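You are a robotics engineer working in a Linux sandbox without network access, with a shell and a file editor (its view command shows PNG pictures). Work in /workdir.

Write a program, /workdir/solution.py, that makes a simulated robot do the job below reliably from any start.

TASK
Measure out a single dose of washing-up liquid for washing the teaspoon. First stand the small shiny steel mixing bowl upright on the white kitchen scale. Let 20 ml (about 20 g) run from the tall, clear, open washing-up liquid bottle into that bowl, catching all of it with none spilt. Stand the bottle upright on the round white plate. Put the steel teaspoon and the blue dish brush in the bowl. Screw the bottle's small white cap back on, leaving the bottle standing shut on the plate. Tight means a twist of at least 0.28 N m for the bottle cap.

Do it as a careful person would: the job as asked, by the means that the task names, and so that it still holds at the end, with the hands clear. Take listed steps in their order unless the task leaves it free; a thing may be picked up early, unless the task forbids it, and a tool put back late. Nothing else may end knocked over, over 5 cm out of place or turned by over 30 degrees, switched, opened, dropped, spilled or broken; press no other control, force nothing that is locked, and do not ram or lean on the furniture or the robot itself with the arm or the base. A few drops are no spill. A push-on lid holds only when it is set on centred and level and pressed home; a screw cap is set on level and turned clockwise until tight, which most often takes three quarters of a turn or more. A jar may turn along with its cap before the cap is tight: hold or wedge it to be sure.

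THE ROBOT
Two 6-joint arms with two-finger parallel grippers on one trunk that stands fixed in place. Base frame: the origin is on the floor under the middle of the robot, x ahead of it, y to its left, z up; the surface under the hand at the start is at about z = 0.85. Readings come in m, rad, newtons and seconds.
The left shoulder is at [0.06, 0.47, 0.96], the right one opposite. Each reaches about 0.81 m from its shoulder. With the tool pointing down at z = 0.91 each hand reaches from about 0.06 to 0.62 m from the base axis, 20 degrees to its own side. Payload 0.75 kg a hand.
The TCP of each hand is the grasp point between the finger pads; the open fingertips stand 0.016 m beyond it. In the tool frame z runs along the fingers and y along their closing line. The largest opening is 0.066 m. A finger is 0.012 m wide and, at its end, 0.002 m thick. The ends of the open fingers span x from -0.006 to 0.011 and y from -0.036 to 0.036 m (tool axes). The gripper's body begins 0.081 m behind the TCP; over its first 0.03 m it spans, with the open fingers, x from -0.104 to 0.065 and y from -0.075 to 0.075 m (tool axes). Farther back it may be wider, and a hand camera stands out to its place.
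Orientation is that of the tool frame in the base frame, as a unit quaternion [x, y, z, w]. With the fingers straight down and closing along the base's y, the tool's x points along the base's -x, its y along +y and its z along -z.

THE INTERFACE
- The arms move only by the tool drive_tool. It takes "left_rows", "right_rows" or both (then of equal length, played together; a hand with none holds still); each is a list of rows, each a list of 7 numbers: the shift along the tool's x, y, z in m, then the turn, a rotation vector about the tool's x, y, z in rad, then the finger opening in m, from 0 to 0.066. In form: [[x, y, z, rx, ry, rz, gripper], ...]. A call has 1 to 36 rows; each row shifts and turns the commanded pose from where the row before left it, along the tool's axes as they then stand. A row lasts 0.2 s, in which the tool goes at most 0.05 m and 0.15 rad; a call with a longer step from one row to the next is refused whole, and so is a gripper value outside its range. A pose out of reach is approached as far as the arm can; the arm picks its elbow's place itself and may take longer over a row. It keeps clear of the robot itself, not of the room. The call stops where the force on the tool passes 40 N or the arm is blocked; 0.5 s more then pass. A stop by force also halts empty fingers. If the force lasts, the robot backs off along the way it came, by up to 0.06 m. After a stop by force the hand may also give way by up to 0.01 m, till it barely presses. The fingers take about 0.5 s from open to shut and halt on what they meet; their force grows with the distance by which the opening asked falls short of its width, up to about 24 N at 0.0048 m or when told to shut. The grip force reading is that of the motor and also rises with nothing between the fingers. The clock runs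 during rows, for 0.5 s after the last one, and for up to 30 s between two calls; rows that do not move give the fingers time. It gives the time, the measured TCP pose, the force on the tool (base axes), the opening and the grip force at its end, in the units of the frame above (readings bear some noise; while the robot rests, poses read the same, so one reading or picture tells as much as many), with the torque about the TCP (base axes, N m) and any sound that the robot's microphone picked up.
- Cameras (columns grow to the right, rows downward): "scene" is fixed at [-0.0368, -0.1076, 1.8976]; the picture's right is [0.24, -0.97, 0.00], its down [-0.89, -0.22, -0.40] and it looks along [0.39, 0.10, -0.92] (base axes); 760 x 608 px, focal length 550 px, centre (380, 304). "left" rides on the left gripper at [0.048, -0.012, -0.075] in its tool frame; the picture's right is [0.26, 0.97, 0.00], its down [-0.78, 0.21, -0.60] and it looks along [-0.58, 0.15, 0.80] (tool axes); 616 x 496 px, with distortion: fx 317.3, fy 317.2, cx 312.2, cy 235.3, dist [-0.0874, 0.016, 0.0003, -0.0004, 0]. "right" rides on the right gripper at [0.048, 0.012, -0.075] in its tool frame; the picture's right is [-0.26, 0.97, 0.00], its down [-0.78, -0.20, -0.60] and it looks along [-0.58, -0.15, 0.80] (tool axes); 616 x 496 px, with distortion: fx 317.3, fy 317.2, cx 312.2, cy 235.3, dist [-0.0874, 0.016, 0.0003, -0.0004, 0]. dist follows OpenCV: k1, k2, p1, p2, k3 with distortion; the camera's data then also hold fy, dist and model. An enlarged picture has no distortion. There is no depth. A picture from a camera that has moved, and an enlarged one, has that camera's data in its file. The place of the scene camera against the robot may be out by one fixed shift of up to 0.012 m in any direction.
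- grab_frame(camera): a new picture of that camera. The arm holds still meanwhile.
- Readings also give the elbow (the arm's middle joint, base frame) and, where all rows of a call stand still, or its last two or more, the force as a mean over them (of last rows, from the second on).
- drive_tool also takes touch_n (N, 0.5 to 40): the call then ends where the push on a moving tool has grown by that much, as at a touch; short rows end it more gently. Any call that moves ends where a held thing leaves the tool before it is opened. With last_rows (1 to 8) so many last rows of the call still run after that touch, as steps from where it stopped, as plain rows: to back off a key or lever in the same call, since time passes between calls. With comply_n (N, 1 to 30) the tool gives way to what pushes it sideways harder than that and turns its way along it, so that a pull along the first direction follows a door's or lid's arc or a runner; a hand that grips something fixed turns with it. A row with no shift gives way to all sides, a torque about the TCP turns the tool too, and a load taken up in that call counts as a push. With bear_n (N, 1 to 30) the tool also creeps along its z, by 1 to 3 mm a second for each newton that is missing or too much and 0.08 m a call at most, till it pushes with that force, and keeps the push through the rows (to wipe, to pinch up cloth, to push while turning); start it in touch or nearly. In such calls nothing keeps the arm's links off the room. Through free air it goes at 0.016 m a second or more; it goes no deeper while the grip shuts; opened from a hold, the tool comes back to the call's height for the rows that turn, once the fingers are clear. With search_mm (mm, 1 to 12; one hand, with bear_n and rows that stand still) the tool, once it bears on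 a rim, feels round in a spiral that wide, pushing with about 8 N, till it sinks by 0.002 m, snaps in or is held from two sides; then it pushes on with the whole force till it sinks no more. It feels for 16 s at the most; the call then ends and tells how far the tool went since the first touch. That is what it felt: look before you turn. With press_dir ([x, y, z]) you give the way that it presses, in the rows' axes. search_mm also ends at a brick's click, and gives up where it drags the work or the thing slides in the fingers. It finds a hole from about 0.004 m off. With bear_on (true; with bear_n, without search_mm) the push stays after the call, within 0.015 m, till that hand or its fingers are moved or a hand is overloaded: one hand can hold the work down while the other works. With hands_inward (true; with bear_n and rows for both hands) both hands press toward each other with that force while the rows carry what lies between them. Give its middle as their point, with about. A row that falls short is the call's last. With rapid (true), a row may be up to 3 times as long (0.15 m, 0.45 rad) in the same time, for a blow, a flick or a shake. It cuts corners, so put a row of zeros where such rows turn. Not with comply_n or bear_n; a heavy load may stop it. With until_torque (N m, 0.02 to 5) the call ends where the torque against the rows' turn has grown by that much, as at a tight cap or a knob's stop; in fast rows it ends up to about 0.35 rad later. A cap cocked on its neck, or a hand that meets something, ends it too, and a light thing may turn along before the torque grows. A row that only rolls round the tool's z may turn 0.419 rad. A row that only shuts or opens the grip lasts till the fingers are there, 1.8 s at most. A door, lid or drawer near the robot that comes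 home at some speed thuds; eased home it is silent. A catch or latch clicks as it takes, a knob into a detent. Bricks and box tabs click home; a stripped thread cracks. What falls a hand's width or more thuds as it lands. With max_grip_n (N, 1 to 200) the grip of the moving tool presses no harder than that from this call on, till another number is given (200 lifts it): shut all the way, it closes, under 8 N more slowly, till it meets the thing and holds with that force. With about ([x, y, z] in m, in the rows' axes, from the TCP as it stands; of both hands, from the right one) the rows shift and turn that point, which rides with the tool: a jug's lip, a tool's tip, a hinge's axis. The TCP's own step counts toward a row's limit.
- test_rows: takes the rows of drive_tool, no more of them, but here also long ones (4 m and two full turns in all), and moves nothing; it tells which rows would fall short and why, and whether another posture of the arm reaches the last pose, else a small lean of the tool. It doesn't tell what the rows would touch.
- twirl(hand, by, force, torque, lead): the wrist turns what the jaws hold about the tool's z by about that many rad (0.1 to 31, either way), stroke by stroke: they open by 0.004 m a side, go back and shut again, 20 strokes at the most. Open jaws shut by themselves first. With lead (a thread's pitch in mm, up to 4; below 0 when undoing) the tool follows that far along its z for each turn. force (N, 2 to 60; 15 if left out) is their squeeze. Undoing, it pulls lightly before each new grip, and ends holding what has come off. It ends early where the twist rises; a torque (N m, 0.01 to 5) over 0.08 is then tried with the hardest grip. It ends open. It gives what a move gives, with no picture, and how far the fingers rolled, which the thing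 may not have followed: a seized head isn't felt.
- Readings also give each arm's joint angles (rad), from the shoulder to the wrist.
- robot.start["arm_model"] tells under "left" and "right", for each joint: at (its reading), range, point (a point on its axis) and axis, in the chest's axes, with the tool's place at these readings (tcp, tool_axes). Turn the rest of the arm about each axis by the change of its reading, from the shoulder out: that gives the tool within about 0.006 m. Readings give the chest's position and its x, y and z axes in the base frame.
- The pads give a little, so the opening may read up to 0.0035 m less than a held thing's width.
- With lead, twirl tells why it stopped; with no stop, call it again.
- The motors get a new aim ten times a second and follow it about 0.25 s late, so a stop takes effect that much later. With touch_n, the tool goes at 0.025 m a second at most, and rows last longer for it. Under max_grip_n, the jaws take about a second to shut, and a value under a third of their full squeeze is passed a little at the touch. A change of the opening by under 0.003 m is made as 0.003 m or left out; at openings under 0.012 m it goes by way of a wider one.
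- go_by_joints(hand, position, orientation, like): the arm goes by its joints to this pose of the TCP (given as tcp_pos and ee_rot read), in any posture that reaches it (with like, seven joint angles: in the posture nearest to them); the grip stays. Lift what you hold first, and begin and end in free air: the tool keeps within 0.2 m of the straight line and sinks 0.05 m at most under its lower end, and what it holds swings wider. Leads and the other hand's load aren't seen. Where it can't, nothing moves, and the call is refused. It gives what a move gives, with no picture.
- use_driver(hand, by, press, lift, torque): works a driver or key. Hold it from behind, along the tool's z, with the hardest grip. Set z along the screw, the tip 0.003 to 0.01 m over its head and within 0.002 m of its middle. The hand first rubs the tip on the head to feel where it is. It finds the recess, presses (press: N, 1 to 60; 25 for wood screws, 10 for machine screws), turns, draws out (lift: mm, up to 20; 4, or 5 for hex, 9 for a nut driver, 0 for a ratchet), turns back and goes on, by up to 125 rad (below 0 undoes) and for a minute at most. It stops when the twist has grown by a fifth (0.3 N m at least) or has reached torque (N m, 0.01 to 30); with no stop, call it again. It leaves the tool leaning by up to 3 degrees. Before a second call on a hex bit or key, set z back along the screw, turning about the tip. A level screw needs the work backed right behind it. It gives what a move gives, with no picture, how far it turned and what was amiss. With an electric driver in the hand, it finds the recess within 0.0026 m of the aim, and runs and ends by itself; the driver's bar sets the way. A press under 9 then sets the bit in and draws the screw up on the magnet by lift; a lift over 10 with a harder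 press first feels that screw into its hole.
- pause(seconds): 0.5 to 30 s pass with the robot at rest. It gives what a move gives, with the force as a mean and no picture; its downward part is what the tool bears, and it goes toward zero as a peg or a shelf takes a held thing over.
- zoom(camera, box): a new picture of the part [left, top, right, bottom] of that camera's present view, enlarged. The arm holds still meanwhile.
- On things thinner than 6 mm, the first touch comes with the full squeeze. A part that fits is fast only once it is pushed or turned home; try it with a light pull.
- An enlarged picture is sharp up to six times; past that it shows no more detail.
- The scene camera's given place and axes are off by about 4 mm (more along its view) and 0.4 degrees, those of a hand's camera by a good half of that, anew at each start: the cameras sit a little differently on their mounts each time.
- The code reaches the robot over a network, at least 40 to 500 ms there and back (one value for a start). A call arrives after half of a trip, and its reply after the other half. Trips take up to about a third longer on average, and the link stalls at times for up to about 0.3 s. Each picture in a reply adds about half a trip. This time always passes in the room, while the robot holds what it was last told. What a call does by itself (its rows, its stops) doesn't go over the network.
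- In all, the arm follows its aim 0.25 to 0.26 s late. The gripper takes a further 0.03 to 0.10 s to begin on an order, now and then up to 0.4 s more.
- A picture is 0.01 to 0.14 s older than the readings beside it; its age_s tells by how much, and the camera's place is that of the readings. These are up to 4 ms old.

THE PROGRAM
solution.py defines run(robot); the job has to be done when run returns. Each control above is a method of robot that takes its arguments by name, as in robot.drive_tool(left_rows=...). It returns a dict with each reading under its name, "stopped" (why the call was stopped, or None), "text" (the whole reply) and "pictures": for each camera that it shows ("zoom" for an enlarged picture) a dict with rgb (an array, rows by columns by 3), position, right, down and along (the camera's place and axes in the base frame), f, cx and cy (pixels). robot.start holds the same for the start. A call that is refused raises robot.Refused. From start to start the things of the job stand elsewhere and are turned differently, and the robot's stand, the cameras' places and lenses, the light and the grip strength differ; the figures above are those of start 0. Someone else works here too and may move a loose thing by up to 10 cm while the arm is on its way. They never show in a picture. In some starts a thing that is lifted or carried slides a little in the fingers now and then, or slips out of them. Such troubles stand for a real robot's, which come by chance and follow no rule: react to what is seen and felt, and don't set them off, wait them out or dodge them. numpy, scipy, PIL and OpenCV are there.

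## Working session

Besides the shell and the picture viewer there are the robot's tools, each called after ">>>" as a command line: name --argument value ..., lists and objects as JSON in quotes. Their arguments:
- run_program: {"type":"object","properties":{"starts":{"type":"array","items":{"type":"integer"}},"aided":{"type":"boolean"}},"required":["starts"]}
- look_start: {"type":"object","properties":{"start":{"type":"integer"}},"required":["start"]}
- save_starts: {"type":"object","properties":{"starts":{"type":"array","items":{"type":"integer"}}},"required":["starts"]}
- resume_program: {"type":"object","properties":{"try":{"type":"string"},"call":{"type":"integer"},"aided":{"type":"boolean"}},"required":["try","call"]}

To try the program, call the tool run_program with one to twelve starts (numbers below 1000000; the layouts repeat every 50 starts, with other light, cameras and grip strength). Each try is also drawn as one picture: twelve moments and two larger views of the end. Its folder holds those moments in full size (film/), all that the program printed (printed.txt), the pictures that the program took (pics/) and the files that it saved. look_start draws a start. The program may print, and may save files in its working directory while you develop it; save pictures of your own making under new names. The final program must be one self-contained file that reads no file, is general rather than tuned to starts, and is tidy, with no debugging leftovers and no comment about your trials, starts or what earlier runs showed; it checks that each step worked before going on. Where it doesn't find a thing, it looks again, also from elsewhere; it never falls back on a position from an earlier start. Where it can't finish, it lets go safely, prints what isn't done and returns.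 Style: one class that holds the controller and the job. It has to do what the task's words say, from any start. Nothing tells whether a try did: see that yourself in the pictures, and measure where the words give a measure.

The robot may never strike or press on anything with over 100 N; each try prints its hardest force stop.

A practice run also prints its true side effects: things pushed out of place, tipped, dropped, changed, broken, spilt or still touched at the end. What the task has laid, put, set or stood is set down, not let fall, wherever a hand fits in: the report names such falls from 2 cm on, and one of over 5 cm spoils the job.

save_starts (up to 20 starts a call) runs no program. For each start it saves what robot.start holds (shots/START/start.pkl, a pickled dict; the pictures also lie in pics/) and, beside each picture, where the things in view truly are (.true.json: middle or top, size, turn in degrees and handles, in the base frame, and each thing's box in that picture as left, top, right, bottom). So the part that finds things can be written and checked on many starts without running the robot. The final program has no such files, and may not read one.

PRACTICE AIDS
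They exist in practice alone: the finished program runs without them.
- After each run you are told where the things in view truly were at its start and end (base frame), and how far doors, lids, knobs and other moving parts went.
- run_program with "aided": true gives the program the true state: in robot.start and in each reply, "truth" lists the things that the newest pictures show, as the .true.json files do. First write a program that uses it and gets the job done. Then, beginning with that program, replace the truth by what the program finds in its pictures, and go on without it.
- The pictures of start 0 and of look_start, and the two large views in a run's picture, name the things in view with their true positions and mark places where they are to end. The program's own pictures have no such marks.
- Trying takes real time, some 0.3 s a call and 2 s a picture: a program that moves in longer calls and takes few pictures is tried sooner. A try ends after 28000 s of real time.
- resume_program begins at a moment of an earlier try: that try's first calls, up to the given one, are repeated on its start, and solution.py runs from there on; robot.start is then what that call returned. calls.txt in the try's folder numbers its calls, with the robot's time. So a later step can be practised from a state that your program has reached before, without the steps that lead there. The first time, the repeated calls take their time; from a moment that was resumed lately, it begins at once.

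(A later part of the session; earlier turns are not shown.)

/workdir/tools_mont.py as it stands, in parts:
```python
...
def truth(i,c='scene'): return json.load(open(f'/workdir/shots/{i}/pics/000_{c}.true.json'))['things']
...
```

```bash
cd /workdir && ls -la . dev runs && cat dev/base.py
```

```text
.:
total 56
drwxr-xr-x  8 agent agent 4096 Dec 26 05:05 .
drwxr-xr-x 22 root  root  4096 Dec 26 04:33 ..
drwxr-xr-x  2 agent agent 4096 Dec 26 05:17 dev
-rw-r--r--  1 agent agent  599 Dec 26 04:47 mo.py
drwxr-xr-x  2 agent agent 4096 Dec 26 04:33 pics
drwxr-xr-x 10 agent agent 4096 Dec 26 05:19 runs
drwxr-xr-x 42 agent agent 4096 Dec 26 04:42 shots
-rw-r--r--  1 agent agent 9114 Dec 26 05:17 solution.py
drwxr-xr-x  3 agent agent 4096 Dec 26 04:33 start0
drwxr-xr-x  2 agent agent 4096 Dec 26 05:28 tmp
-rw-r--r--  1 agent agent 1276 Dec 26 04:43 tools_mont.py

dev:
total 56
drwxr-xr-x 2 agent agent 4096 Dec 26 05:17 .
drwxr-xr-x 8 agent agent 4096 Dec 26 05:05 ..
-rw-r--r-- 1 agent agent 8451 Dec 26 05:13 base.py
-rw-r--r-- 1 agent agent 3518 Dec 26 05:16 cal.py
-rw-r--r-- 1 agent agent 1550 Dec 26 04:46 e1.py
-rw-r--r-- 1 agent agent 1545 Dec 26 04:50 e2.py
-rw-r--r-- 1 agent agent 1599 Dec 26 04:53 e3.py
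-rw-r--r-- 1 agent agent 1599 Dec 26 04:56 e4.py
-rw-r--r-- 1 agent agent 1698 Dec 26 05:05 e5.py
-rw-r--r-- 1 agent agent  663 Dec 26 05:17 e6.py
-rw-r--r-- 1 agent agent 5364 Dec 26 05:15 reg.py

runs:
total 40
drwxr-xr-x 10 agent agent 4096 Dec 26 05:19 .
drwxr-xr-x  8 agent agent 4096 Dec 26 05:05 ..
drwxr-xr-x  4 agent agent 4096 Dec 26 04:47 003_start0
drwxr-xr-x  4 agent agent 4096 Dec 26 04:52 004_start0
drwxr-xr-x  4 agent agent 4096 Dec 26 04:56 005_start22
drwxr-xr-x  4 agent agent 4096 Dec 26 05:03 006_start22
drwxr-xr-x  4 agent agent 4096 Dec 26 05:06 007_start2
drwxr-xr-x  4 agent agent 4096 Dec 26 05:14 007_start28
drwxr-xr-x  4 agent agent 4096 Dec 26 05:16 007_start30
drwxr-xr-x  4 agent agent 4096 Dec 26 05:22 008_start2
import numpy as np, cv2, time, pickle, os
from scipy.spatial.transform import Rotation as Rot
np.set_printoptions(precision=4, suppress=True, linewidth=200)
def rz(a): c,s=np.cos(a),np.sin(a); return np.array([[c,-s,0],[s,c,0],[0,0,1.]])
def ry(a): c,s=np.cos(a),np.sin(a); return np.array([[c,0,s],[0,1.,0],[-s,0,c]])
def rx(a): c,s=np.cos(a),np.sin(a); return np.array([[1.,0,0],[0,c,-s],[0,s,c]])
def rv(v): return Rot.from_rotvec(v).as_matrix()
def vr(R): return Rot.from_matrix(R).as_rotvec()
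def unit(v): v=np.asarray(v,float); return v/np.linalg.norm(v)
SH={'left':np.array([0.06,0.47,0.96]),'right':np.array([0.06,-0.47,0.96])}
SG={'left':np.array([-1,1,1,-1,1,-1.]),'right':np.ones(6)}
LO=np.array([-3.05433,-1.81514,0.03491,-3.05433,-1.8326,-3.05433]); HI=np.array([3.05433,1.22173,3.10669,3.05433,2.19911,3.05433])
L1=np.hypot(.3,.06); A1=np.arctan2(.06,.3); L2=.3; L3=.2
def q6(q7): return np.array(q7,float)[[0,1,3,4,5,6]]
def q7(q): return [float(v) for v in (q[0],q[1],0,q[2],q[3],q[4],q[5])]
def fk(h,q):
    q=np.asarray(q)*SG[h]
    e=SH[h]+rz(q[0])@ry(q[1]+A1)@[0,0,L1]
    R=rz(q[0])@ry(q[1]+q[2]); w=e+R[:,2]*L2
    R=R@rz(q[3])@ry(q[4])@rz(q[5])
    return w+L3*R[:,2],R
def wrap(a): return (a+np.pi)%(2*np.pi)-np.pi
def ik(h,p,R):
    w=np.asarray(p)-L3*R[:,2]-SH[h]; d=np.linalg.norm(w); r=np.hypot(w[0],w[1])
    if d>L1+L2-1e-4: return []
    q1=np.arctan2(w[1],w[0]); t=np.arctan2(r,w[2])
    a=np.arccos((L1**2+d*d-L2**2)/(2*L1*d)); b=np.arccos((L2**2+d*d-L1**2)/(2*L2*d))
    q2=t-a-A1; q3=t+b-q2
    M=(rz(q1)@ry(q2+q3)).T@R
    q5=np.arccos(np.clip(M[2,2],-1,1)); q4=np.arctan2(M[1,2],M[0,2]); q6_=np.arctan2(M[2,1],-M[2,0])
    out=[]
    for q in ([q1,q2,q3,q4,q5,q6_],[q1,q2,q3,wrap(q4+np.pi),-q5,wrap(q6_+np.pi)]):
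        q=np.array(q)*SG[h]
        if np.all(q>=LO) and np.all(q<=HI): out.append(q)
    return out
def tool(az,pitch,roll=0):
    """z points along azimuth az, pitch below the horizontal; roll 0: camera under/behind."""
    return rz(az)@ry(np.pi/2+pitch)@rz(roll)
D=np.radians
class X:
    def __init__(s,robot):
        s.r=robot; s.last=dict(robot.start); s.n=0; s.log=[]
        s.cmd={h:s.pose(h) for h in SH}; s.grip={h:(0. if s.last[h+'_grasp_force']>8 else min(0.066,float(s.last[h+'_finger_gap']))) for h in SH}
    def pose(s,h): return np.array(s.last[h+'_tcp_pos'],float),Rot.from_quat(s.last[h+'_ee_rot']).as_matrix()
    def q(s,h): return q6(s.last[h+'_joint angles'])
    def call(s,name,**k):
        t=time.time(); o=getattr(s.r,name)(**k); s.dt=time.time()-t
        s.last.update(o); return o
    def show(s,h,tag=''):
        p,R=s.pose(h); L=s.last
        print(f"[{L['time_s']:.2f} real {s.dt:.1f}] {tag} {h} p",p,'dp',(p-s.cmd[h][0])*1000,'dR',np.degrees(vr(R@s.cmd[h][1].T)).round(2),'F',L[h+'_wrist_force'],'T',L[h+'_ft_torque'],'gap',L[h+'_finger_gap'],L[h+'_grasp_force'],'q',s.q(h).round(2),L['stopped'] or '')
    def rows(s,h,p,R,v=0.03,w=0.12,g=None,n=None):
        p0,R0=s.cmd[h]; g=s.grip[h] if g is None else g
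        a=vr(R0.T@R); n=n or max(1,int(np.ceil(max(np.linalg.norm(p-p0)/v,np.linalg.norm(a)/w))))
        out=[]
        for i in range(n):
            out.append([*map(float,(R0@rv(a*i/n)).T@(p-p0)/n),*map(float,a/n),float(g)])
        return out
    def move(s,h,p=None,R=None,v=0.03,w=0.12,g=None,n=None,tag='',**k):
        p=s.cmd[h][0] if p is None else np.array(p,float); R=s.cmd[h][1] if R is None else R
        rows=s.rows(h,p,R,v,w,g,n)
        if g is not None: s.grip[h]=g
        for i in range(0,len(rows),36):
            o=s.call('drive_tool',**{h+'_rows':rows[i:i+36]},**k)
            if o['stopped']: break
        s.cmd[h]=(p,R); s.show(h,tag)
        return o
    def joints(s,h,p,R,like=None,tag=''):
        k={} if like is None else {'like':q7(like)}
        o=s.call('go_by_joints',hand=h,position=[float(v) for v in p],orientation=[float(v) for v in Rot.from_matrix(R).as_quat()],**k)
        s.cmd[h]=(np.array(p,float),R); s.show(h,tag); return o
    def keep(s,o,tag):
        rec={k:v for k,v in s.last.items() if k not in('pictures','arm_model')}; rec['pictures']=o['pictures']; rec['truth']=o.get('truth')
        pickle.dump(rec,open(f'{s.n:03d}_{tag}.pkl','wb')); s.n+=1
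    def grab(s,c,tag=''):
        o=s.call('grab_frame',camera=c); s.keep(o,tag or c); return o['pictures'][c]
    def zoom(s,c,box,tag=''):
        o=s.call('zoom',camera=c,box=[float(b) for b in box]); s.keep(o,tag or 'z'+c); return o['pictures']['zoom']
def proj(p,P):
    d=np.asarray(P,float)-np.asarray(p['position']); z=d@np.asarray(p['along'])
    x=d@np.asarray(p['right'])/z; y=d@np.asarray(p['down'])/z
    if p.get('dist') is not None:
        k1,k2,p1,p2,k3=p['dist']; r2=x*x+y*y; k=1+k1*r2+k2*r2*r2+k3*r2**3
        x,y=x*k+2*p1*x*y+p2*(r2+2*x*x), y*k+p1*(r2+2*y*y)+2*p2*x*y
    return np.stack([p['cx']+p['f']*x,p['cy']+p.get('fy',p['f'])*y],-1)
def things(o):
    t=o['truth']
    if isinstance(t,dict): t=t.get('things',t)
    return t
def T(x,name):
    for t in x.last.get('truth') or []:
        if t['name']==name: return t
def look(x,names):
    x.grab('scene')
    for n in names: print('   truth',{k:v for k,v in (T(x,n) or {}).items() if k!='size'})
def settle(x,h,p,R,n=3,tol=0.001,atol=0.004):
    for i in range(n):
        pm,Rm=x.pose(h); e=np.array(p)-pm; a=vr(R@Rm.T)
        if np.linalg.norm(e)<tol and np.linalg.norm(a)<atol: break
        pc,Rc=x.cmd[h]; pn,Rn=pc+0.8*e,rv(0.8*a)@Rc
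        rows=x.rows(h,pn,Rn); rows+= [[0,0,0,0,0,0,x.grip[h]]]
        x.call('drive_tool',**{h+'_rows':rows}); x.cmd[h]=(pn,Rn)
    pm,Rm=x.pose(h); print('   settled',i,(pm-p)*1000,np.degrees(vr(Rm@R.T)).round(2),'cmd off',(x.cmd[h][0]-p)*1000)
def frame(z,y):
    z=unit(z); y=unit(np.asarray(y)-z*(z@y)); return np.stack([np.cross(y,z),y,z],1)
def zoomat(x,cam,P,size,tag=''):
    p=x.pics[cam] if cam=='scene' else handcam(x,cam)
    u=proj(p,P); r=size*p['f']/((np.array(P)-p['position'])@p['along'])
    return x.zoom(cam,[u[0]-r*1.25,u[1]-r,u[0]+r*1.25,u[1]+r],tag)
def handcam(x,h):
    p,R=x.pose(h); s=1 if h=='left' else -1
    return dict(position=p+R@[0.048,-0.012*s,-0.075],right=R@unit([0.26*s,0.966,0]),down=R@unit([-0.78,0.208*s,-0.595]),along=R@unit([-0.575,0.153*s,0.803]),f=317.3,cx=312.2,cy=235.3,dist=[-0.0874,0.016,0.0003,-0.0004,0])
EZ=np.array([0,0,1.])
def tr(x,name,cam='scene'):
    x.grab(cam); t=T(x,name)
    if t is None and cam!='scene': x.grab('scene'); t=T(x,name)
    print('   truth',{k:v for k,v in (t or {}).items() if k!='size'}); return t
def follow(h,q,poses):
    """joint path along poses from q; returns last q and the least margin, or None"""
    m=9
    for p,R in poses:
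        s=ik(h,p,R)
        if not s: return None
        n=min(s,key=lambda c:np.abs(c-q).max())
        if np.abs(n-q).max()>1.2: return None
        q=n; m=min(m,(q-LO).min(),(HI-q).min())
    return q,m
def line(a,b,n=8):
    d=vr(a[1].T@b[1]); return [(a[0]+(b[0]-a[0])*t,a[1]@rv(d*t)) for t in np.linspace(0,1,n+1)[1:]]
def path(x,h,poses,v=0.03,w=0.12,tag='',**k):
    rows=[]
    for p,R in poses:
        rows+=x.rows(h,p,R,v,w); x.cmd[h]=(np.array(p),R)
    for i in range(0,len(rows),36):
        o=x.call('drive_tool',**{h+'_rows':rows[i:i+36]},**k)
        if o['stopped']: break
    x.show(h,tag); return o
def dirv(a): return np.array([np.cos(a),np.sin(a),0])
def do_bowl(x):
    h='left'; l=D(12); pan=np.array(T(x,'kitchen scale pan')['top']); b=np.array(T(x,'steel mixing bowl')['centre'])
    def rim(c,az,z):
        u=dirv(az); R=frame(-EZ*np.cos(l)-u*np.sin(l),u)
        return np.array([c[0],c[1],z])+u*0.099,R
    for i in range(2):
        p,R=rim(b,D(160),0.94)
        x.move(h,p-R[:,2]*0.07,R,g=0.05,tag='pre'); b=np.array(tr(x,'steel mixing bowl',h)['centre'])
    p,R=rim(b,D(160),0.94)
    x.move(h,p,R,v=0.015,tag='at'); settle(x,h,p,R,1); x.grab(h)
    x.move(h,g=0,n=1,tag='shut'); tr(x,'steel mixing bowl',h)
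    x.move(h,p+EZ*0.06,R,v=0.012,tag='lift'); tr(x,'steel mixing bowl',h)
    p2,R2=rim(pan+[0,0.01,0],D(145),0.958)
    x.move(h,p2+EZ*0.042,R2,v=0.02,tag='over'); tr(x,'steel mixing bowl',h)
    for dz in (0.015,0.007,0.0,-0.005):
        x.move(h,p2+EZ*dz,R2,v=0.008,tag='down'); tr(x,'steel mixing bowl',h)
    x.move(h,g=0.04,n=3,tag='open'); x.move(h,p2-R2[:,2]*0.09,R2,v=0.02); tr(x,'steel mixing bowl')
    disp=pan+[-0.104,0,0]
    x.move(h,disp+[-0.13,0.10,0.16],tool(D(-40),D(80)),g=0.066,tag='disp'); x.grab(h); zoomat(x,h,disp,0.04)
    return pan
```

```bash
cd /workdir && cat dev/reg.py && cat dev/cal.py && cat tools_mont.py && cat mo.py
```

```text
import sys,glob; sys.path.insert(0,'/workdir/dev'); sys.path.insert(0,'/workdir')
from base import *
from scipy.optimize import least_squares
from scipy import ndimage as ndi
X1,Y1,RES=0.80,0.72,0.001
GX,GY=np.meshgrid(X1-np.arange(560)*RES,Y1-np.arange(1400)*RES,indexing='ij')
G=np.stack([GX,GY,np.full_like(GX,0.85)],-1).astype(np.float32)
def pic(f): return list(pickle.load(open(f,'rb'))['pictures'].values())[0]
def rect(p,G=G):
    uv=proj(p,G).astype(np.float32); d=(G-p['position'])@p['along']; r=np.linalg.norm(G-p['position'],axis=-1)
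    ok=(uv[...,0]>1)&(uv[...,1]>1)&(uv[...,0]<p['rgb'].shape[1]-2)&(uv[...,1]<p['rgb'].shape[0]-2)&(d>0.55*r)
    ok&=(r*r/(p['position'][2]-0.85)/p['f']<0.0035)
    return cv2.remap(p['rgb'],uv[...,0],uv[...,1],cv2.INTER_LINEAR),ok
def marks(im,ok):
    g=im.astype(np.float32).mean(-1); lg=np.log(g+8)
    h=cv2.GaussianBlur(lg,(0,0),1.2)-cv2.GaussianBlur(lg,(0,0),4)
    bad=(~ok)|(h<-0.06)|(h>0.16)|(g<35)
    good=cv2.dilate(bad.astype(np.uint8),cv2.getStructuringElement(cv2.MORPH_ELLIPSE,(19,19)))==0
    return h*good,good
def mapof(d):
    H=np.zeros(G.shape[:2],np.float32); OK=np.zeros(G.shape[:2],bool)
    for p in [pic(f) for f in sorted(glob.glob(d+'/*map.pkl'))]+[pickle.load(open(d+'/start.pkl','rb'))['pictures']['scene']]:
        h,ok=marks(*rect(p)); n=ok&~OK; H[n]=h[n]; OK|=ok
    return H,OK,p
def moved(p,x):
    R=rv(x[:3]); q=dict(p); q['position']=p['position']+x[3:]
    for k in ('right','down','along'): q[k]=R@p[k]
    return q
def match(p,H,reach,W=11,n=70):
    h,ok=marks(*rect(p)); e=cv2.GaussianBlur(np.maximum(h,0)**2,(0,0),4)
    pk=(e==cv2.dilate(e,np.ones((17,17))))&(cv2.blur(ok.astype(np.float32),(2*W+1,2*W+1))>0.8)&(e>0.006**2)
    r,c=np.nonzero(pk); o=np.argsort(-e[r,c])[:n]; Hp=np.pad(H,reach+W); hp=np.pad(h,W); P=[];S=[]
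    for i,j in zip(r[o],c[o]):
        s=cv2.matchTemplate(Hp[i:i+2*(reach+W)+1,j:j+2*(reach+W)+1]+np.random.default_rng(0).normal(0,0.002,(2*(reach+W)+1,)*2).astype(np.float32),hp[i:i+2*W+1,j:j+2*W+1],cv2.TM_CCOEFF_NORMED)
        P.append(G[i,j]); S.append(s)
    return np.array(P,float),np.array(S)
def jac(p,P):
    d=P-p['position']; J=np.zeros((len(P),2,6))
    for k in range(3):
        e=np.eye(3)[k]
        for col,v in ((k,np.cross(e,d)),(3+k,np.tile(e,(len(P),1)))):
            J[:,:,col]=(v-d*(v[:,2]/d[:,2])[:,None])[:,:2]
    return J
def coarse(p,H,sig,reach):
    P,S=match(p,H,reach,n=45)
    if len(P)<5: return None,0
    J=jac(p,P); idx=[];dis=[]
    for i,s in enumerate(S):
        r,c=np.nonzero((s==cv2.dilate(s,np.ones((7,7))))&(s>0.55)); o=np.argsort(-s[r,c])[:4]
        for k in o: idx.append(i); dis.append([(reach-r[k])*RES,(reach-c[k])*RES])
    if len(idx)<4: return None,0
    idx=np.array(idx); dis=np.array(dis); rng=np.random.default_rng(0); Sm=np.array([np.maximum(cv2.dilate(s,np.ones((7,7)))-0.45,0) for s in S])
    k=rng.integers(len(idx),size=(30000,3)); A=J[idx[k]].reshape(-1,6,6)*sig/0.0015; b=dis[k].reshape(-1,6)/0.0015
    z=np.linalg.solve(A.transpose(0,2,1)@A+np.eye(6),(A.transpose(0,2,1)@b[...,None]))[...,0]
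    z=z[(z**2).sum(1)<25]; x=z*sig
    if not len(x): return None,0
    d=np.rint(reach-np.einsum('nij,kj->kni',J,x)/RES).astype(int); ins=((d>=0)&(d<=2*reach)).all(-1); d=d.clip(0,2*reach)
    sc=(Sm[np.arange(len(P)),d[...,0],d[...,1]]*ins).sum(1)-0.02*(z**2).sum(1); b=sc.argmax()
    return x[b],sc[b]
def fine(p,H,reach):
    P,S=match(p,H,reach); U=[];Q=[]
    for a,s in zip(P,S):
        i,j=np.unravel_index(s.argmax(),s.shape)
        if s[i,j]<0.6 or min(i,j)==0 or max(i,j)==2*reach: continue
        di=0.5*(s[i-1,j]-s[i+1,j])/(s[i-1,j]-2*s[i,j]+s[i+1,j]); dj=0.5*(s[i,j-1]-s[i,j+1])/(s[i,j-1]-2*s[i,j]+s[i,j+1])
        U.append(proj(p,a)); Q.append(a+[(reach-i-di)*RES,(reach-j-dj)*RES,0])
    return np.array(U),np.array(Q)
def register(p,H,sig=np.array([.05]*3+[.012]*3),reach=70):
    x,sc=coarse(p,H,sig,reach)
    if x is None: return None
    for r in (9,4):
        U,Q=fine(moved(p,x),H,r)
        if len(U)<5: return None
        f=lambda x: np.r_[(proj(moved(p,x),Q)-U).ravel()/0.5,x/sig*0.3]
        s=least_squares(f,x,loss='cauchy',x_scale=sig); x=s.x
    e=np.linalg.norm(proj(moved(p,x),Q)-U,axis=1); k=e<1.2
    return dict(x=x,U=U[k],Q=Q[k],n=int(k.sum()),all=len(U),rms=np.sqrt((e[k]**2).mean()) if k.any() else 9,sc=sc,sd=np.sqrt(np.diag(np.linalg.inv(s.jac.T@s.jac+np.diag(1/sig**2)))))
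if __name__=='__main__':
  for d in sys.argv[1:]:
    H,OK,sp=mapof(d); out=[]
    for f in sorted(glob.glob(d+'/*right.pkl')+glob.glob(d+'/*left.pkl')):
        rec=pickle.load(open(f,'rb')); h=list(rec['pictures'])[0]; p=rec['pictures'][h]; t=time.time(); r=register(p,H)
        if r is None: continue
        q=q6(rec[h+'_joint angles']); tcp=np.array(rec[h+'_tcp_pos']); dt=r['x'][3:]+np.cross(r['x'][:3],tcp-p['position'])
        if 0: print(os.path.basename(f)[:5],r['n'],r['all'],'%.2f %.1f'%(r['rms'],r['sc']),np.degrees(r['x'][:3]).round(1),(dt*1e3).round(0),np.degrees(r['sd'][:3]).max().round(2),q.round(1),'%.1fs'%(time.time()-t))
        r.update(h=h,q=q,tcp=tcp,R=Rot.from_quat(rec[h+'_ee_rot']).as_matrix(),p={k:v for k,v in p.items() if k!='rgb'},F=rec[h+'_wrist_force'],T=rec[h+'_ft_torque'],f=f); out.append(r)
    print(len(out),[r['n'] for r in out])
    pickle.dump((out,{k:v for k,v in sp.items() if k!='rgb'}),open(d+'/reg.pk','wb'))
import sys; sys.path.insert(0,'/workdir/dev')
from reg import *
def chain(h,q):
    """axes, points, tcp, R"""
    s=SG[h]; q=np.asarray(q)*s; R1=rz(q[0]); e=SH[h]+R1@ry(q[1]+A1)@[0,0,L1]; R3=R1@ry(q[1]+q[2]); w=e+R3[:,2]*L2
    R4=R3@rz(q[3]); R=R4@ry(q[4])@rz(q[5])
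    ax=np.array([EZ,R1[:,1],R1[:,1],R3[:,2],R4[:,1],R[:,2]])*s[:,None]; pt=np.array([SH[h],SH[h],e,w,w,w])
    return ax,pt,w+L3*R[:,2],R
def torque(h,q):
    ax,pt,tcp,R=chain(h,q); e,w=pt[2],pt[3]
    ms=[(0.8,SH[h]+0.7*(e-SH[h]),2),(0.75,e+0.65*(w-e),3),(0.12,w+0.045*R[:,2],5),(0.65,w+R@[-0.015,0,0.09],6)]
    return np.array([sum(ax[j]@np.cross(c-pt[j],[0,0,-9.81*m]) for m,c,k in ms if j<k) for j in range(6)])
def feats(r,kinds):
    t=torque(r['h'],r['q']); cols=[];nm=[]; I=np.eye(6)
    for j in range(6):
        if 'off' in kinds: cols.append(I[j]); nm.append(f'off{j+1}')
    for j in range(1,6):
        if 'flex' in kinds: cols.append(I[j]*t[j]); nm.append(f'flex{j+1}')
    for j in range(1,6):
        if 'sgn' in kinds and j>2: cols.append(I[j]*np.tanh(t[j]/0.03)); nm.append(f'sgn{j+1}')
    for j in range(6):
        if 'dir' in kinds: cols.append(I[j]*r['dir'][j]); nm.append(f'dir{j+1}')
    for j in range(6):
        if 'gain' in kinds: cols.append(I[j]*r['q'][j]); nm.append(f'gain{j+1}')
    for j in range(6):
        if 'sin' in kinds: cols+=[I[j]*np.sin(r['q'][j]),I[j]*np.cos(r['q'][j])]; nm+=[f'sin{j+1}',f'cos{j+1}']
    return np.array(cols).T,nm
def fit(d,kinds,hands=('right','left'),nmin=8,show=True):
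    out,sp=pickle.load(open(d+'/reg.pk','rb')); log=pickle.load(open(d+'/log.pkl','rb'))
    out=[r for r in out if r['n']>=nmin and r['h'] in hands and r['n']>0.7*r['all']]
    for r in out:
        l=min((l for l in log if l['h']==r['h']),key=lambda l:np.abs(l['qs'][1]-r['q']).max()); r['dir']=np.sign(l['qc']-l['q0'])
        r['A'],nm=feats(r,kinds); r['ch']=chain(r['h'],r['q'])
    n=len(nm); N=6+len(hands)*(n+6)
    sig=np.r_[[.007]*3,[.01]*3,np.tile(np.r_[[.03]*n,[.004]*3,[.0025]*3],len(hands))]
    def cam(r,x):
        k=6+hands.index(r['h'])*(n+6); dq=r['A']@x[k:k+n]; ax,pt,_,R=r['ch']; m=x[k+n:k+n+6]
        w=dq@ax+R@m[:3]; t=dq@np.cross(ax,r['p']['position']-pt)+R@m[3:]
        return np.r_[w,t]
    def res(x,per=False):
        E=[]; Rs=rv(x[:3]); o=sp['position']+x[3:6]
        for r in out:
            dd=(r['Q']-sp['position'])@Rs.T; Q=o+dd*((0.85-o[2])/dd[:,2])[:,None]
            E.append((proj(moved(r['p'],cam(r,x)),Q)-r['U']).ravel())
        return E if per else np.r_[np.concatenate(E)/1.0,x/sig]
    s=least_squares(res,np.zeros(N),x_scale=sig,loss='soft_l1',max_nfev=15); x=s.x; E=res(x,True)
    e=np.array([np.sqrt((a**2).mean()*2) for a in E])
    print(d[-7:],kinds,'pics',len(out),'px err median %.2f p90 %.2f max %.2f'%(np.median(e),np.percentile(e,90),e.max()))
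    if show:
        sd=np.sqrt(np.diag(np.linalg.inv(s.jac.T@s.jac)))
        print('  scene',np.degrees(x[:3]).round(2),(x[3:6]*1e3).round(1))
        for i,h in enumerate(hands):
            k=6+i*(n+6); print('  ',h,' '.join(f'{a}={np.degrees(v):.2f}({np.degrees(u):.2f})' for a,v,u in zip(nm,x[k:k+n],sd[k:k+n])),'mount',np.degrees(x[k+n:k+n+3]).round(2),(x[k+n+3:k+n+6]*1e3).round(1))
    return x,out,e
if __name__=='__main__':
    for d in sys.argv[1:]:
        for kinds in (['off'],['off','flex'],['off','flex','sgn'],['off','flex','dir'],['off','flex','gain'],['off','flex','sin'],['off','flex','sgn','dir']):
            fit(d,kinds,show=kinds in(['off','flex'],['off','flex','sgn','dir']))
import pickle, numpy as np, cv2, sys, json
def load(i): return pickle.load(open(f'/workdir/shots/{i}/start.pkl','rb'))
def truth(i,c='scene'): return json.load(open(f'/workdir/shots/{i}/pics/000_{c}.true.json'))['things']
def mont(ims, cols, name):
    h=max(i.shape[0] for i in ims); w=max(i.shape[1] for i in ims)
    rows=(len(ims)+cols-1)//cols
    M=np.zeros((rows*h,cols*w,3),np.uint8)
    for k,im in enumerate(ims):
        if im.ndim==2: im=np.dstack([im]*3)
        M[k//cols*h:k//cols*h+im.shape[0],k%cols*w:k%cols*w+im.shape[1]]=im
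    cv2.imwrite(name,M[...,::-1])
def proj(p,P):
    d=np.asarray(P,float)-np.asarray(p['position']); z=d@np.asarray(p['along'])
    x=d@np.asarray(p['right'])/z; y=d@np.asarray(p['down'])/z
    if 'dist' in p and p['dist'] is not None:
        k1,k2,p1,p2,k3=p['dist']; r2=x*x+y*y; k=1+k1*r2+k2*r2*r2+k3*r2**3
        x,y=x*k+2*p1*x*y+p2*(r2+2*x*x), y*k+p1*(r2+2*y*y)+2*p2*x*y
    return np.stack([p['cx']+p['f']*x,p['cy']+p.get('fy',p['f'])*y],-1)
def topview(p,z=0.85,x0=0.15,x1=0.85,y0=-0.6,y1=0.65,res=0.002):
    X,Y=np.meshgrid(np.arange(x1,x0,-res),np.arange(y1,y0,-res),indexing='ij')
    uv=proj(p,np.stack([X,Y,np.full_like(X,z)],-1)).astype(np.float32)
    return cv2.remap(p['rgb'],uv[...,0],uv[...,1],cv2.INTER_CUBIC)
#!/usr/bin/env python3
import sys, cv2, numpy as np, os
cols=int(sys.argv[1]); sc=float(sys.argv[2]); ims=[]
for f in sys.argv[3:]:
    im=cv2.imread(f); im=cv2.resize(im,None,fx=sc,fy=sc,interpolation=cv2.INTER_AREA if sc<1 else cv2.INTER_CUBIC)
    cv2.putText(im,os.path.basename(f)[:-4],(4,14),0,0.5,(0,255,255),1); ims.append(im)
h=max(i.shape[0] for i in ims); w=max(i.shape[1] for i in ims); rows=(len(ims)+cols-1)//cols
M=np.zeros((rows*h,cols*w,3),np.uint8)
for k,im in enumerate(ims): M[k//cols*h:k//cols*h+im.shape[0],k%cols*w:k%cols*w+im.shape[1]]=im
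cv2.imwrite('/workdir/tmp/m.png',M)
```

View /workdir/start0/pics/000_scene.png

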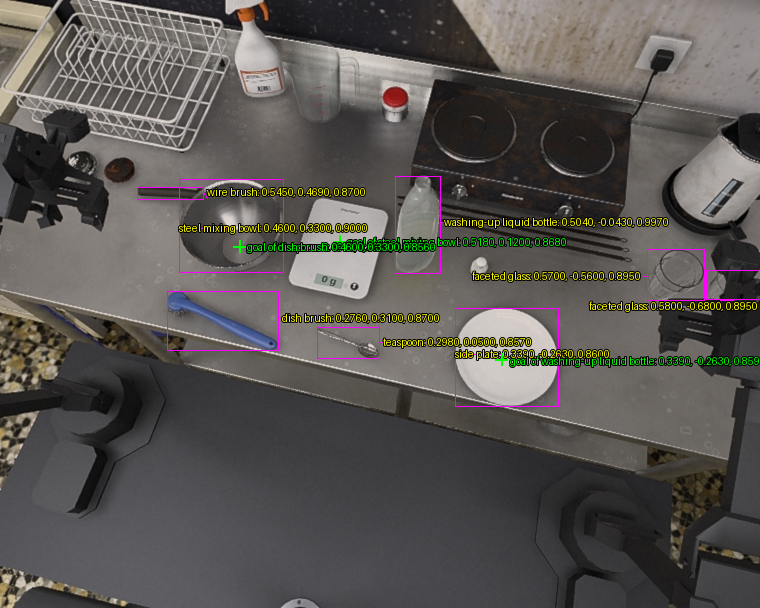

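```bash
cd /workdir && cat dev/e4.py dev/e5.py dev/e6.py; python3 -c "
from tools_mont import *
for t in truth(0): print({k:v for k,v in t.items()})
"; ls runs/003_start0 runs/003_start0/pics runs/008_start2
```

```text
def run(robot):
    x=X(robot); x.pics={'scene':x.grab('scene')}
    pan=np.array(T(x,'kitchen scale pan')['top']); bt=T(x,'washing-up liquid bottle'); disp=pan+[-0.104,0,0]
    h='right'; c=np.array(bt['centre']); az=D(bt['yaw']%180); R=tool(az,D(0)); p=np.array([c[0],c[1],0.995])+0.008*dirv(az)
    q=[s for s in ik(h,p-R[:,2]*0.11+EZ*0.06,R) if s[4]<0]; print(q)
    x.joints(h,p-R[:,2]*0.11+EZ*0.06,R,q[0],tag='pre0')
    x.move(h,p-R[:,2]*0.09,R,tag='pre'); settle(x,h,p-R[:,2]*0.09,R); tr(x,'washing-up liquid bottle',h); zoomat(x,'scene',c,0.16)
    x.move(h,p,R,v=0.012,tag='at'); settle(x,h,p,R); tr(x,'washing-up liquid bottle',h); zoomat(x,'scene',c,0.16)
    x.move(h,g=0,n=1,tag='shut'); tr(x,'washing-up liquid bottle',h)
    x.move(h,p+EZ*0.09,R,v=0.012,tag='lift'); tr(x,'washing-up liquid bottle',h)
    a=D(14); up=1.143-0.995; M=pan+[0,-0.01,0.17]
    def pour(th):
        Rr=rv(-dirv(a)*th); return M-Rr@EZ*up+0.008*dirv(a),Rr@tool(a,0)
    p9=pour(D(90))[0]; p0=np.array([p9[0]-0.02,p9[1]-0.02,1.075])
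    print('ik',ik(h,p0,tool(a,0)),ik(h,*pour(D(90))))
    x.move(h,p0,tool(a,0),v=0.02,w=0.08,tag='upright'); tr(x,'washing-up liquid bottle')
    x.move(h,pour(D(70))[0]+EZ*0.06,pour(D(70))[1],v=0.02,w=0.08,tag='70'); tr(x,'washing-up liquid bottle')
    x.move(h,*pour(D(76)),tag='76'); tr(x,'washing-up liquid bottle'); x.grab(h); x.grab('left'); zoomat(x,'left',disp,0.04)
    for th in range(78,98,2):
        x.move(h,*pour(D(th)),tag=str(th)); zoomat(x,'left',disp,0.04); x.call('pause',seconds=1); zoomat(x,'left',disp,0.04); tr(x,'washing-up liquid bottle','left')
def run(robot):
    x=X(robot); x.pics=dict(robot.start['pictures']); rng=np.random.default_rng(1)
    pan=np.array(T(x,'kitchen scale pan')['top']); pickle.dump(robot.start,open('start.pkl','wb'))
    x.move('left',[0.15,0.6,1.2]); x.move('right',[0.15,-0.6,1.2])
    for y in (-0.55,-0.2,0.15,0.5):
        P=[pan[0]-0.06,y,0.85]; u=proj(x.pics['scene'],P)
        try: zoomat(x,'scene',P,0.25,'map')
        except robot.Refused as e: print(e)
    log=[]
    for h,n in (('right',44),('left',24)):
        sg=1 if h=='left' else -1; k=0
        while k<n:
            p=np.array([rng.uniform(.3,.58),sg*rng.uniform(.27,.55),rng.uniform(1.03 if h=='right' else 1.09,1.2)])
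            R=tool(-sg*rng.uniform(-.3,1.6),D(rng.uniform(10,110)),rng.uniform(-np.pi,np.pi))
            s=ik(h,p,R)
            if not s: continue
            q=s[rng.integers(len(s))]
            if abs(q[4])<0.2 or q[2]>2.5 or min((q-LO).min(),(HI-q).min())<0.1: continue
            cam=p+R@[0.048,0,-0.075]; al=R@[-0.58,0.15*sg,0.8]
            if al[2]>-0.55: continue
            g=cam+al*(0.85-cam[2])/al[2]
            if not(pan[0]-0.2<g[0]<pan[0]+0.08 and -0.55<g[1]<0.5): continue
            if (p-0.1*R[:,2])[2]<1.08: continue
            q0=x.q(h)
            try: x.joints(h,p,R,q)
            except robot.Refused as e: print(e); continue
            qs=[x.q(h)]; ts=[x.last['time_s']]
            x.call('pause',seconds=1.0); qs.append(x.q(h)); ts.append(x.last['time_s'])
            x.grab(h,h); k+=1
            log.append(dict(h=h,q0=q0,qc=q,qs=qs,ts=ts,F=x.last[h+'_mean force'],T=x.last[h+'_ft_torque']))
        x.joints(h,[0.2,sg*0.6,1.2],tool(0,D(90)))
    pickle.dump(log,open('log.pkl','wb'))
def run(robot):
    x=X(robot); log=[]; h='right'
    import builtins; x.show=lambda *a:None
    for p,R in (([0.42,-0.3,1.16],tool(0.4,D(90))),([0.66,-0.2,1.12],tool(D(0),0))):
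        q=min(ik(h,p,R),key=lambda q:abs(q[3])); x.joints(h,p,R,q)
        def rec(): log.append((x.last['time_s'],q.copy(),x.q(h),x.last[h+'_wrist_force'],x.last[h+'_ft_torque']))
        rec()
        for n,st in ((8,0.005),(5,0),(16,-0.005),(5,0),(16,0.005)):
            for i in range(n):
                if st: q=q+st*np.array([.5,1,1,1,1,1]); x.move(h,*fk(h,q),n=1)
                else: x.call('pause',seconds=2)
                rec()
    pickle.dump(log,open('log.pkl','wb'))
{'name': 'steel mixing bowl', 'centre': [0.46, 0.33, 0.9], 'size': [0.208, 0.205, 0.1], 'yaw': -90.0, 'tilt': 0, 'foot_top_z': [0.85, 0.95], 'box': [179, 179, 283, 272]}
{'name': 'kitchen scale pan', 'top': [0.518, 0.12, 0.868], 'size': [0.146, 0.14], 'yaw': -90.0}
{'name': 'washing-up liquid bottle', 'centre': [0.504, -0.043, 0.997], 'size': [0.086, 0.044, 0.293], 'yaw': 121.0, 'tilt': 0, 'foot_top_z': [0.85, 1.143], 'box': [395, 176, 440, 273]}
{'name': 'side plate', 'centre': [0.339, -0.263, 0.86], 'size': [0.2, 0.197, 0.02], 'yaw': -160.0, 'tilt': 0, 'foot_top_z': [0.85, 0.87], 'box': [455, 308, 558, 406]}
{'name': 'teaspoon', 'centre': [0.298, 0.05, 0.857], 'size': [0.14, 0.029, 0.014], 'yaw': -102.0, 'tilt': 0, 'foot_top_z': [0.85, 0.864], 'handles': [[0.302, 0.069, 0.857]], 'box': [317, 327, 379, 358]}
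{'name': 'dish brush', 'centre': [0.276, 0.31, 0.87], 'size': [0.25, 0.05, 0.039], 'yaw': 80.0, 'tilt': 0, 'foot_top_z': [0.85, 0.889], 'handles': [[0.265, 0.246, 0.863]], 'box': [167, 291, 278, 350]}
{'name': 'wire brush', 'centre': [0.545, 0.469, 0.87], 'size': [0.265, 0.03, 0.04], 'yaw': -86.0, 'tilt': 0, 'foot_top_z': [0.85, 0.89], 'box': [137, 187, 203, 199]}
{'name': 'faceted glass', 'centre': [0.57, -0.56, 0.895], 'size': [0.084, 0.082, 0.09], 'yaw': -90.0, 'tilt': 0, 'foot_top_z': [0.85, 0.94], 'box': [647, 249, 704, 300]}
{'name': 'faceted glass', 'centre': [0.58, -0.68, 0.895], 'size': [0.084, 0.082, 0.09], 'yaw': -90.0, 'tilt': 0, 'foot_top_z': [0.85, 0.94], 'box': [706, 270, 760, 299]}
runs/003_start0:
000_bottle.pkl
001_cap.pkl
002_scale.pkl
003_spoon.pkl
004_brush.pkl
005_right.pkl
006_scene.pkl
007_right.pkl
008_right.pkl
009_right.pkl
010_scene.pkl
calls.txt
film
film.png
pics
printed.txt
solution.py

runs/003_start0/pics:
000_left.json
000_left.png
000_right.json
000_right.png
000_scene.json
000_scene.png
001_zoom.json
001_zoom.png
002_zoom.json
002_zoom.png
003_zoom.json
003_zoom.png
004_zoom.json
004_zoom.png
005_zoom.json
005_zoom.png
021_right.json
021_right.png
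022_scene.json
022_scene.png
024_right.json
024_right.png
026_right.json
026_right.png
031_right.json
031_right.png
032_scene.json
032_scene.png

runs/008_start2:
calls.txt
film
film.png
log.pkl
pics
printed.txt
solution.py
```

```bash
cd /workdir && python3 mo.py 3 0.7 runs/003_start0/pics/00[1-5]_zoom.png runs/003_start0/pics/026_right.png
```

```text
(no output)
```

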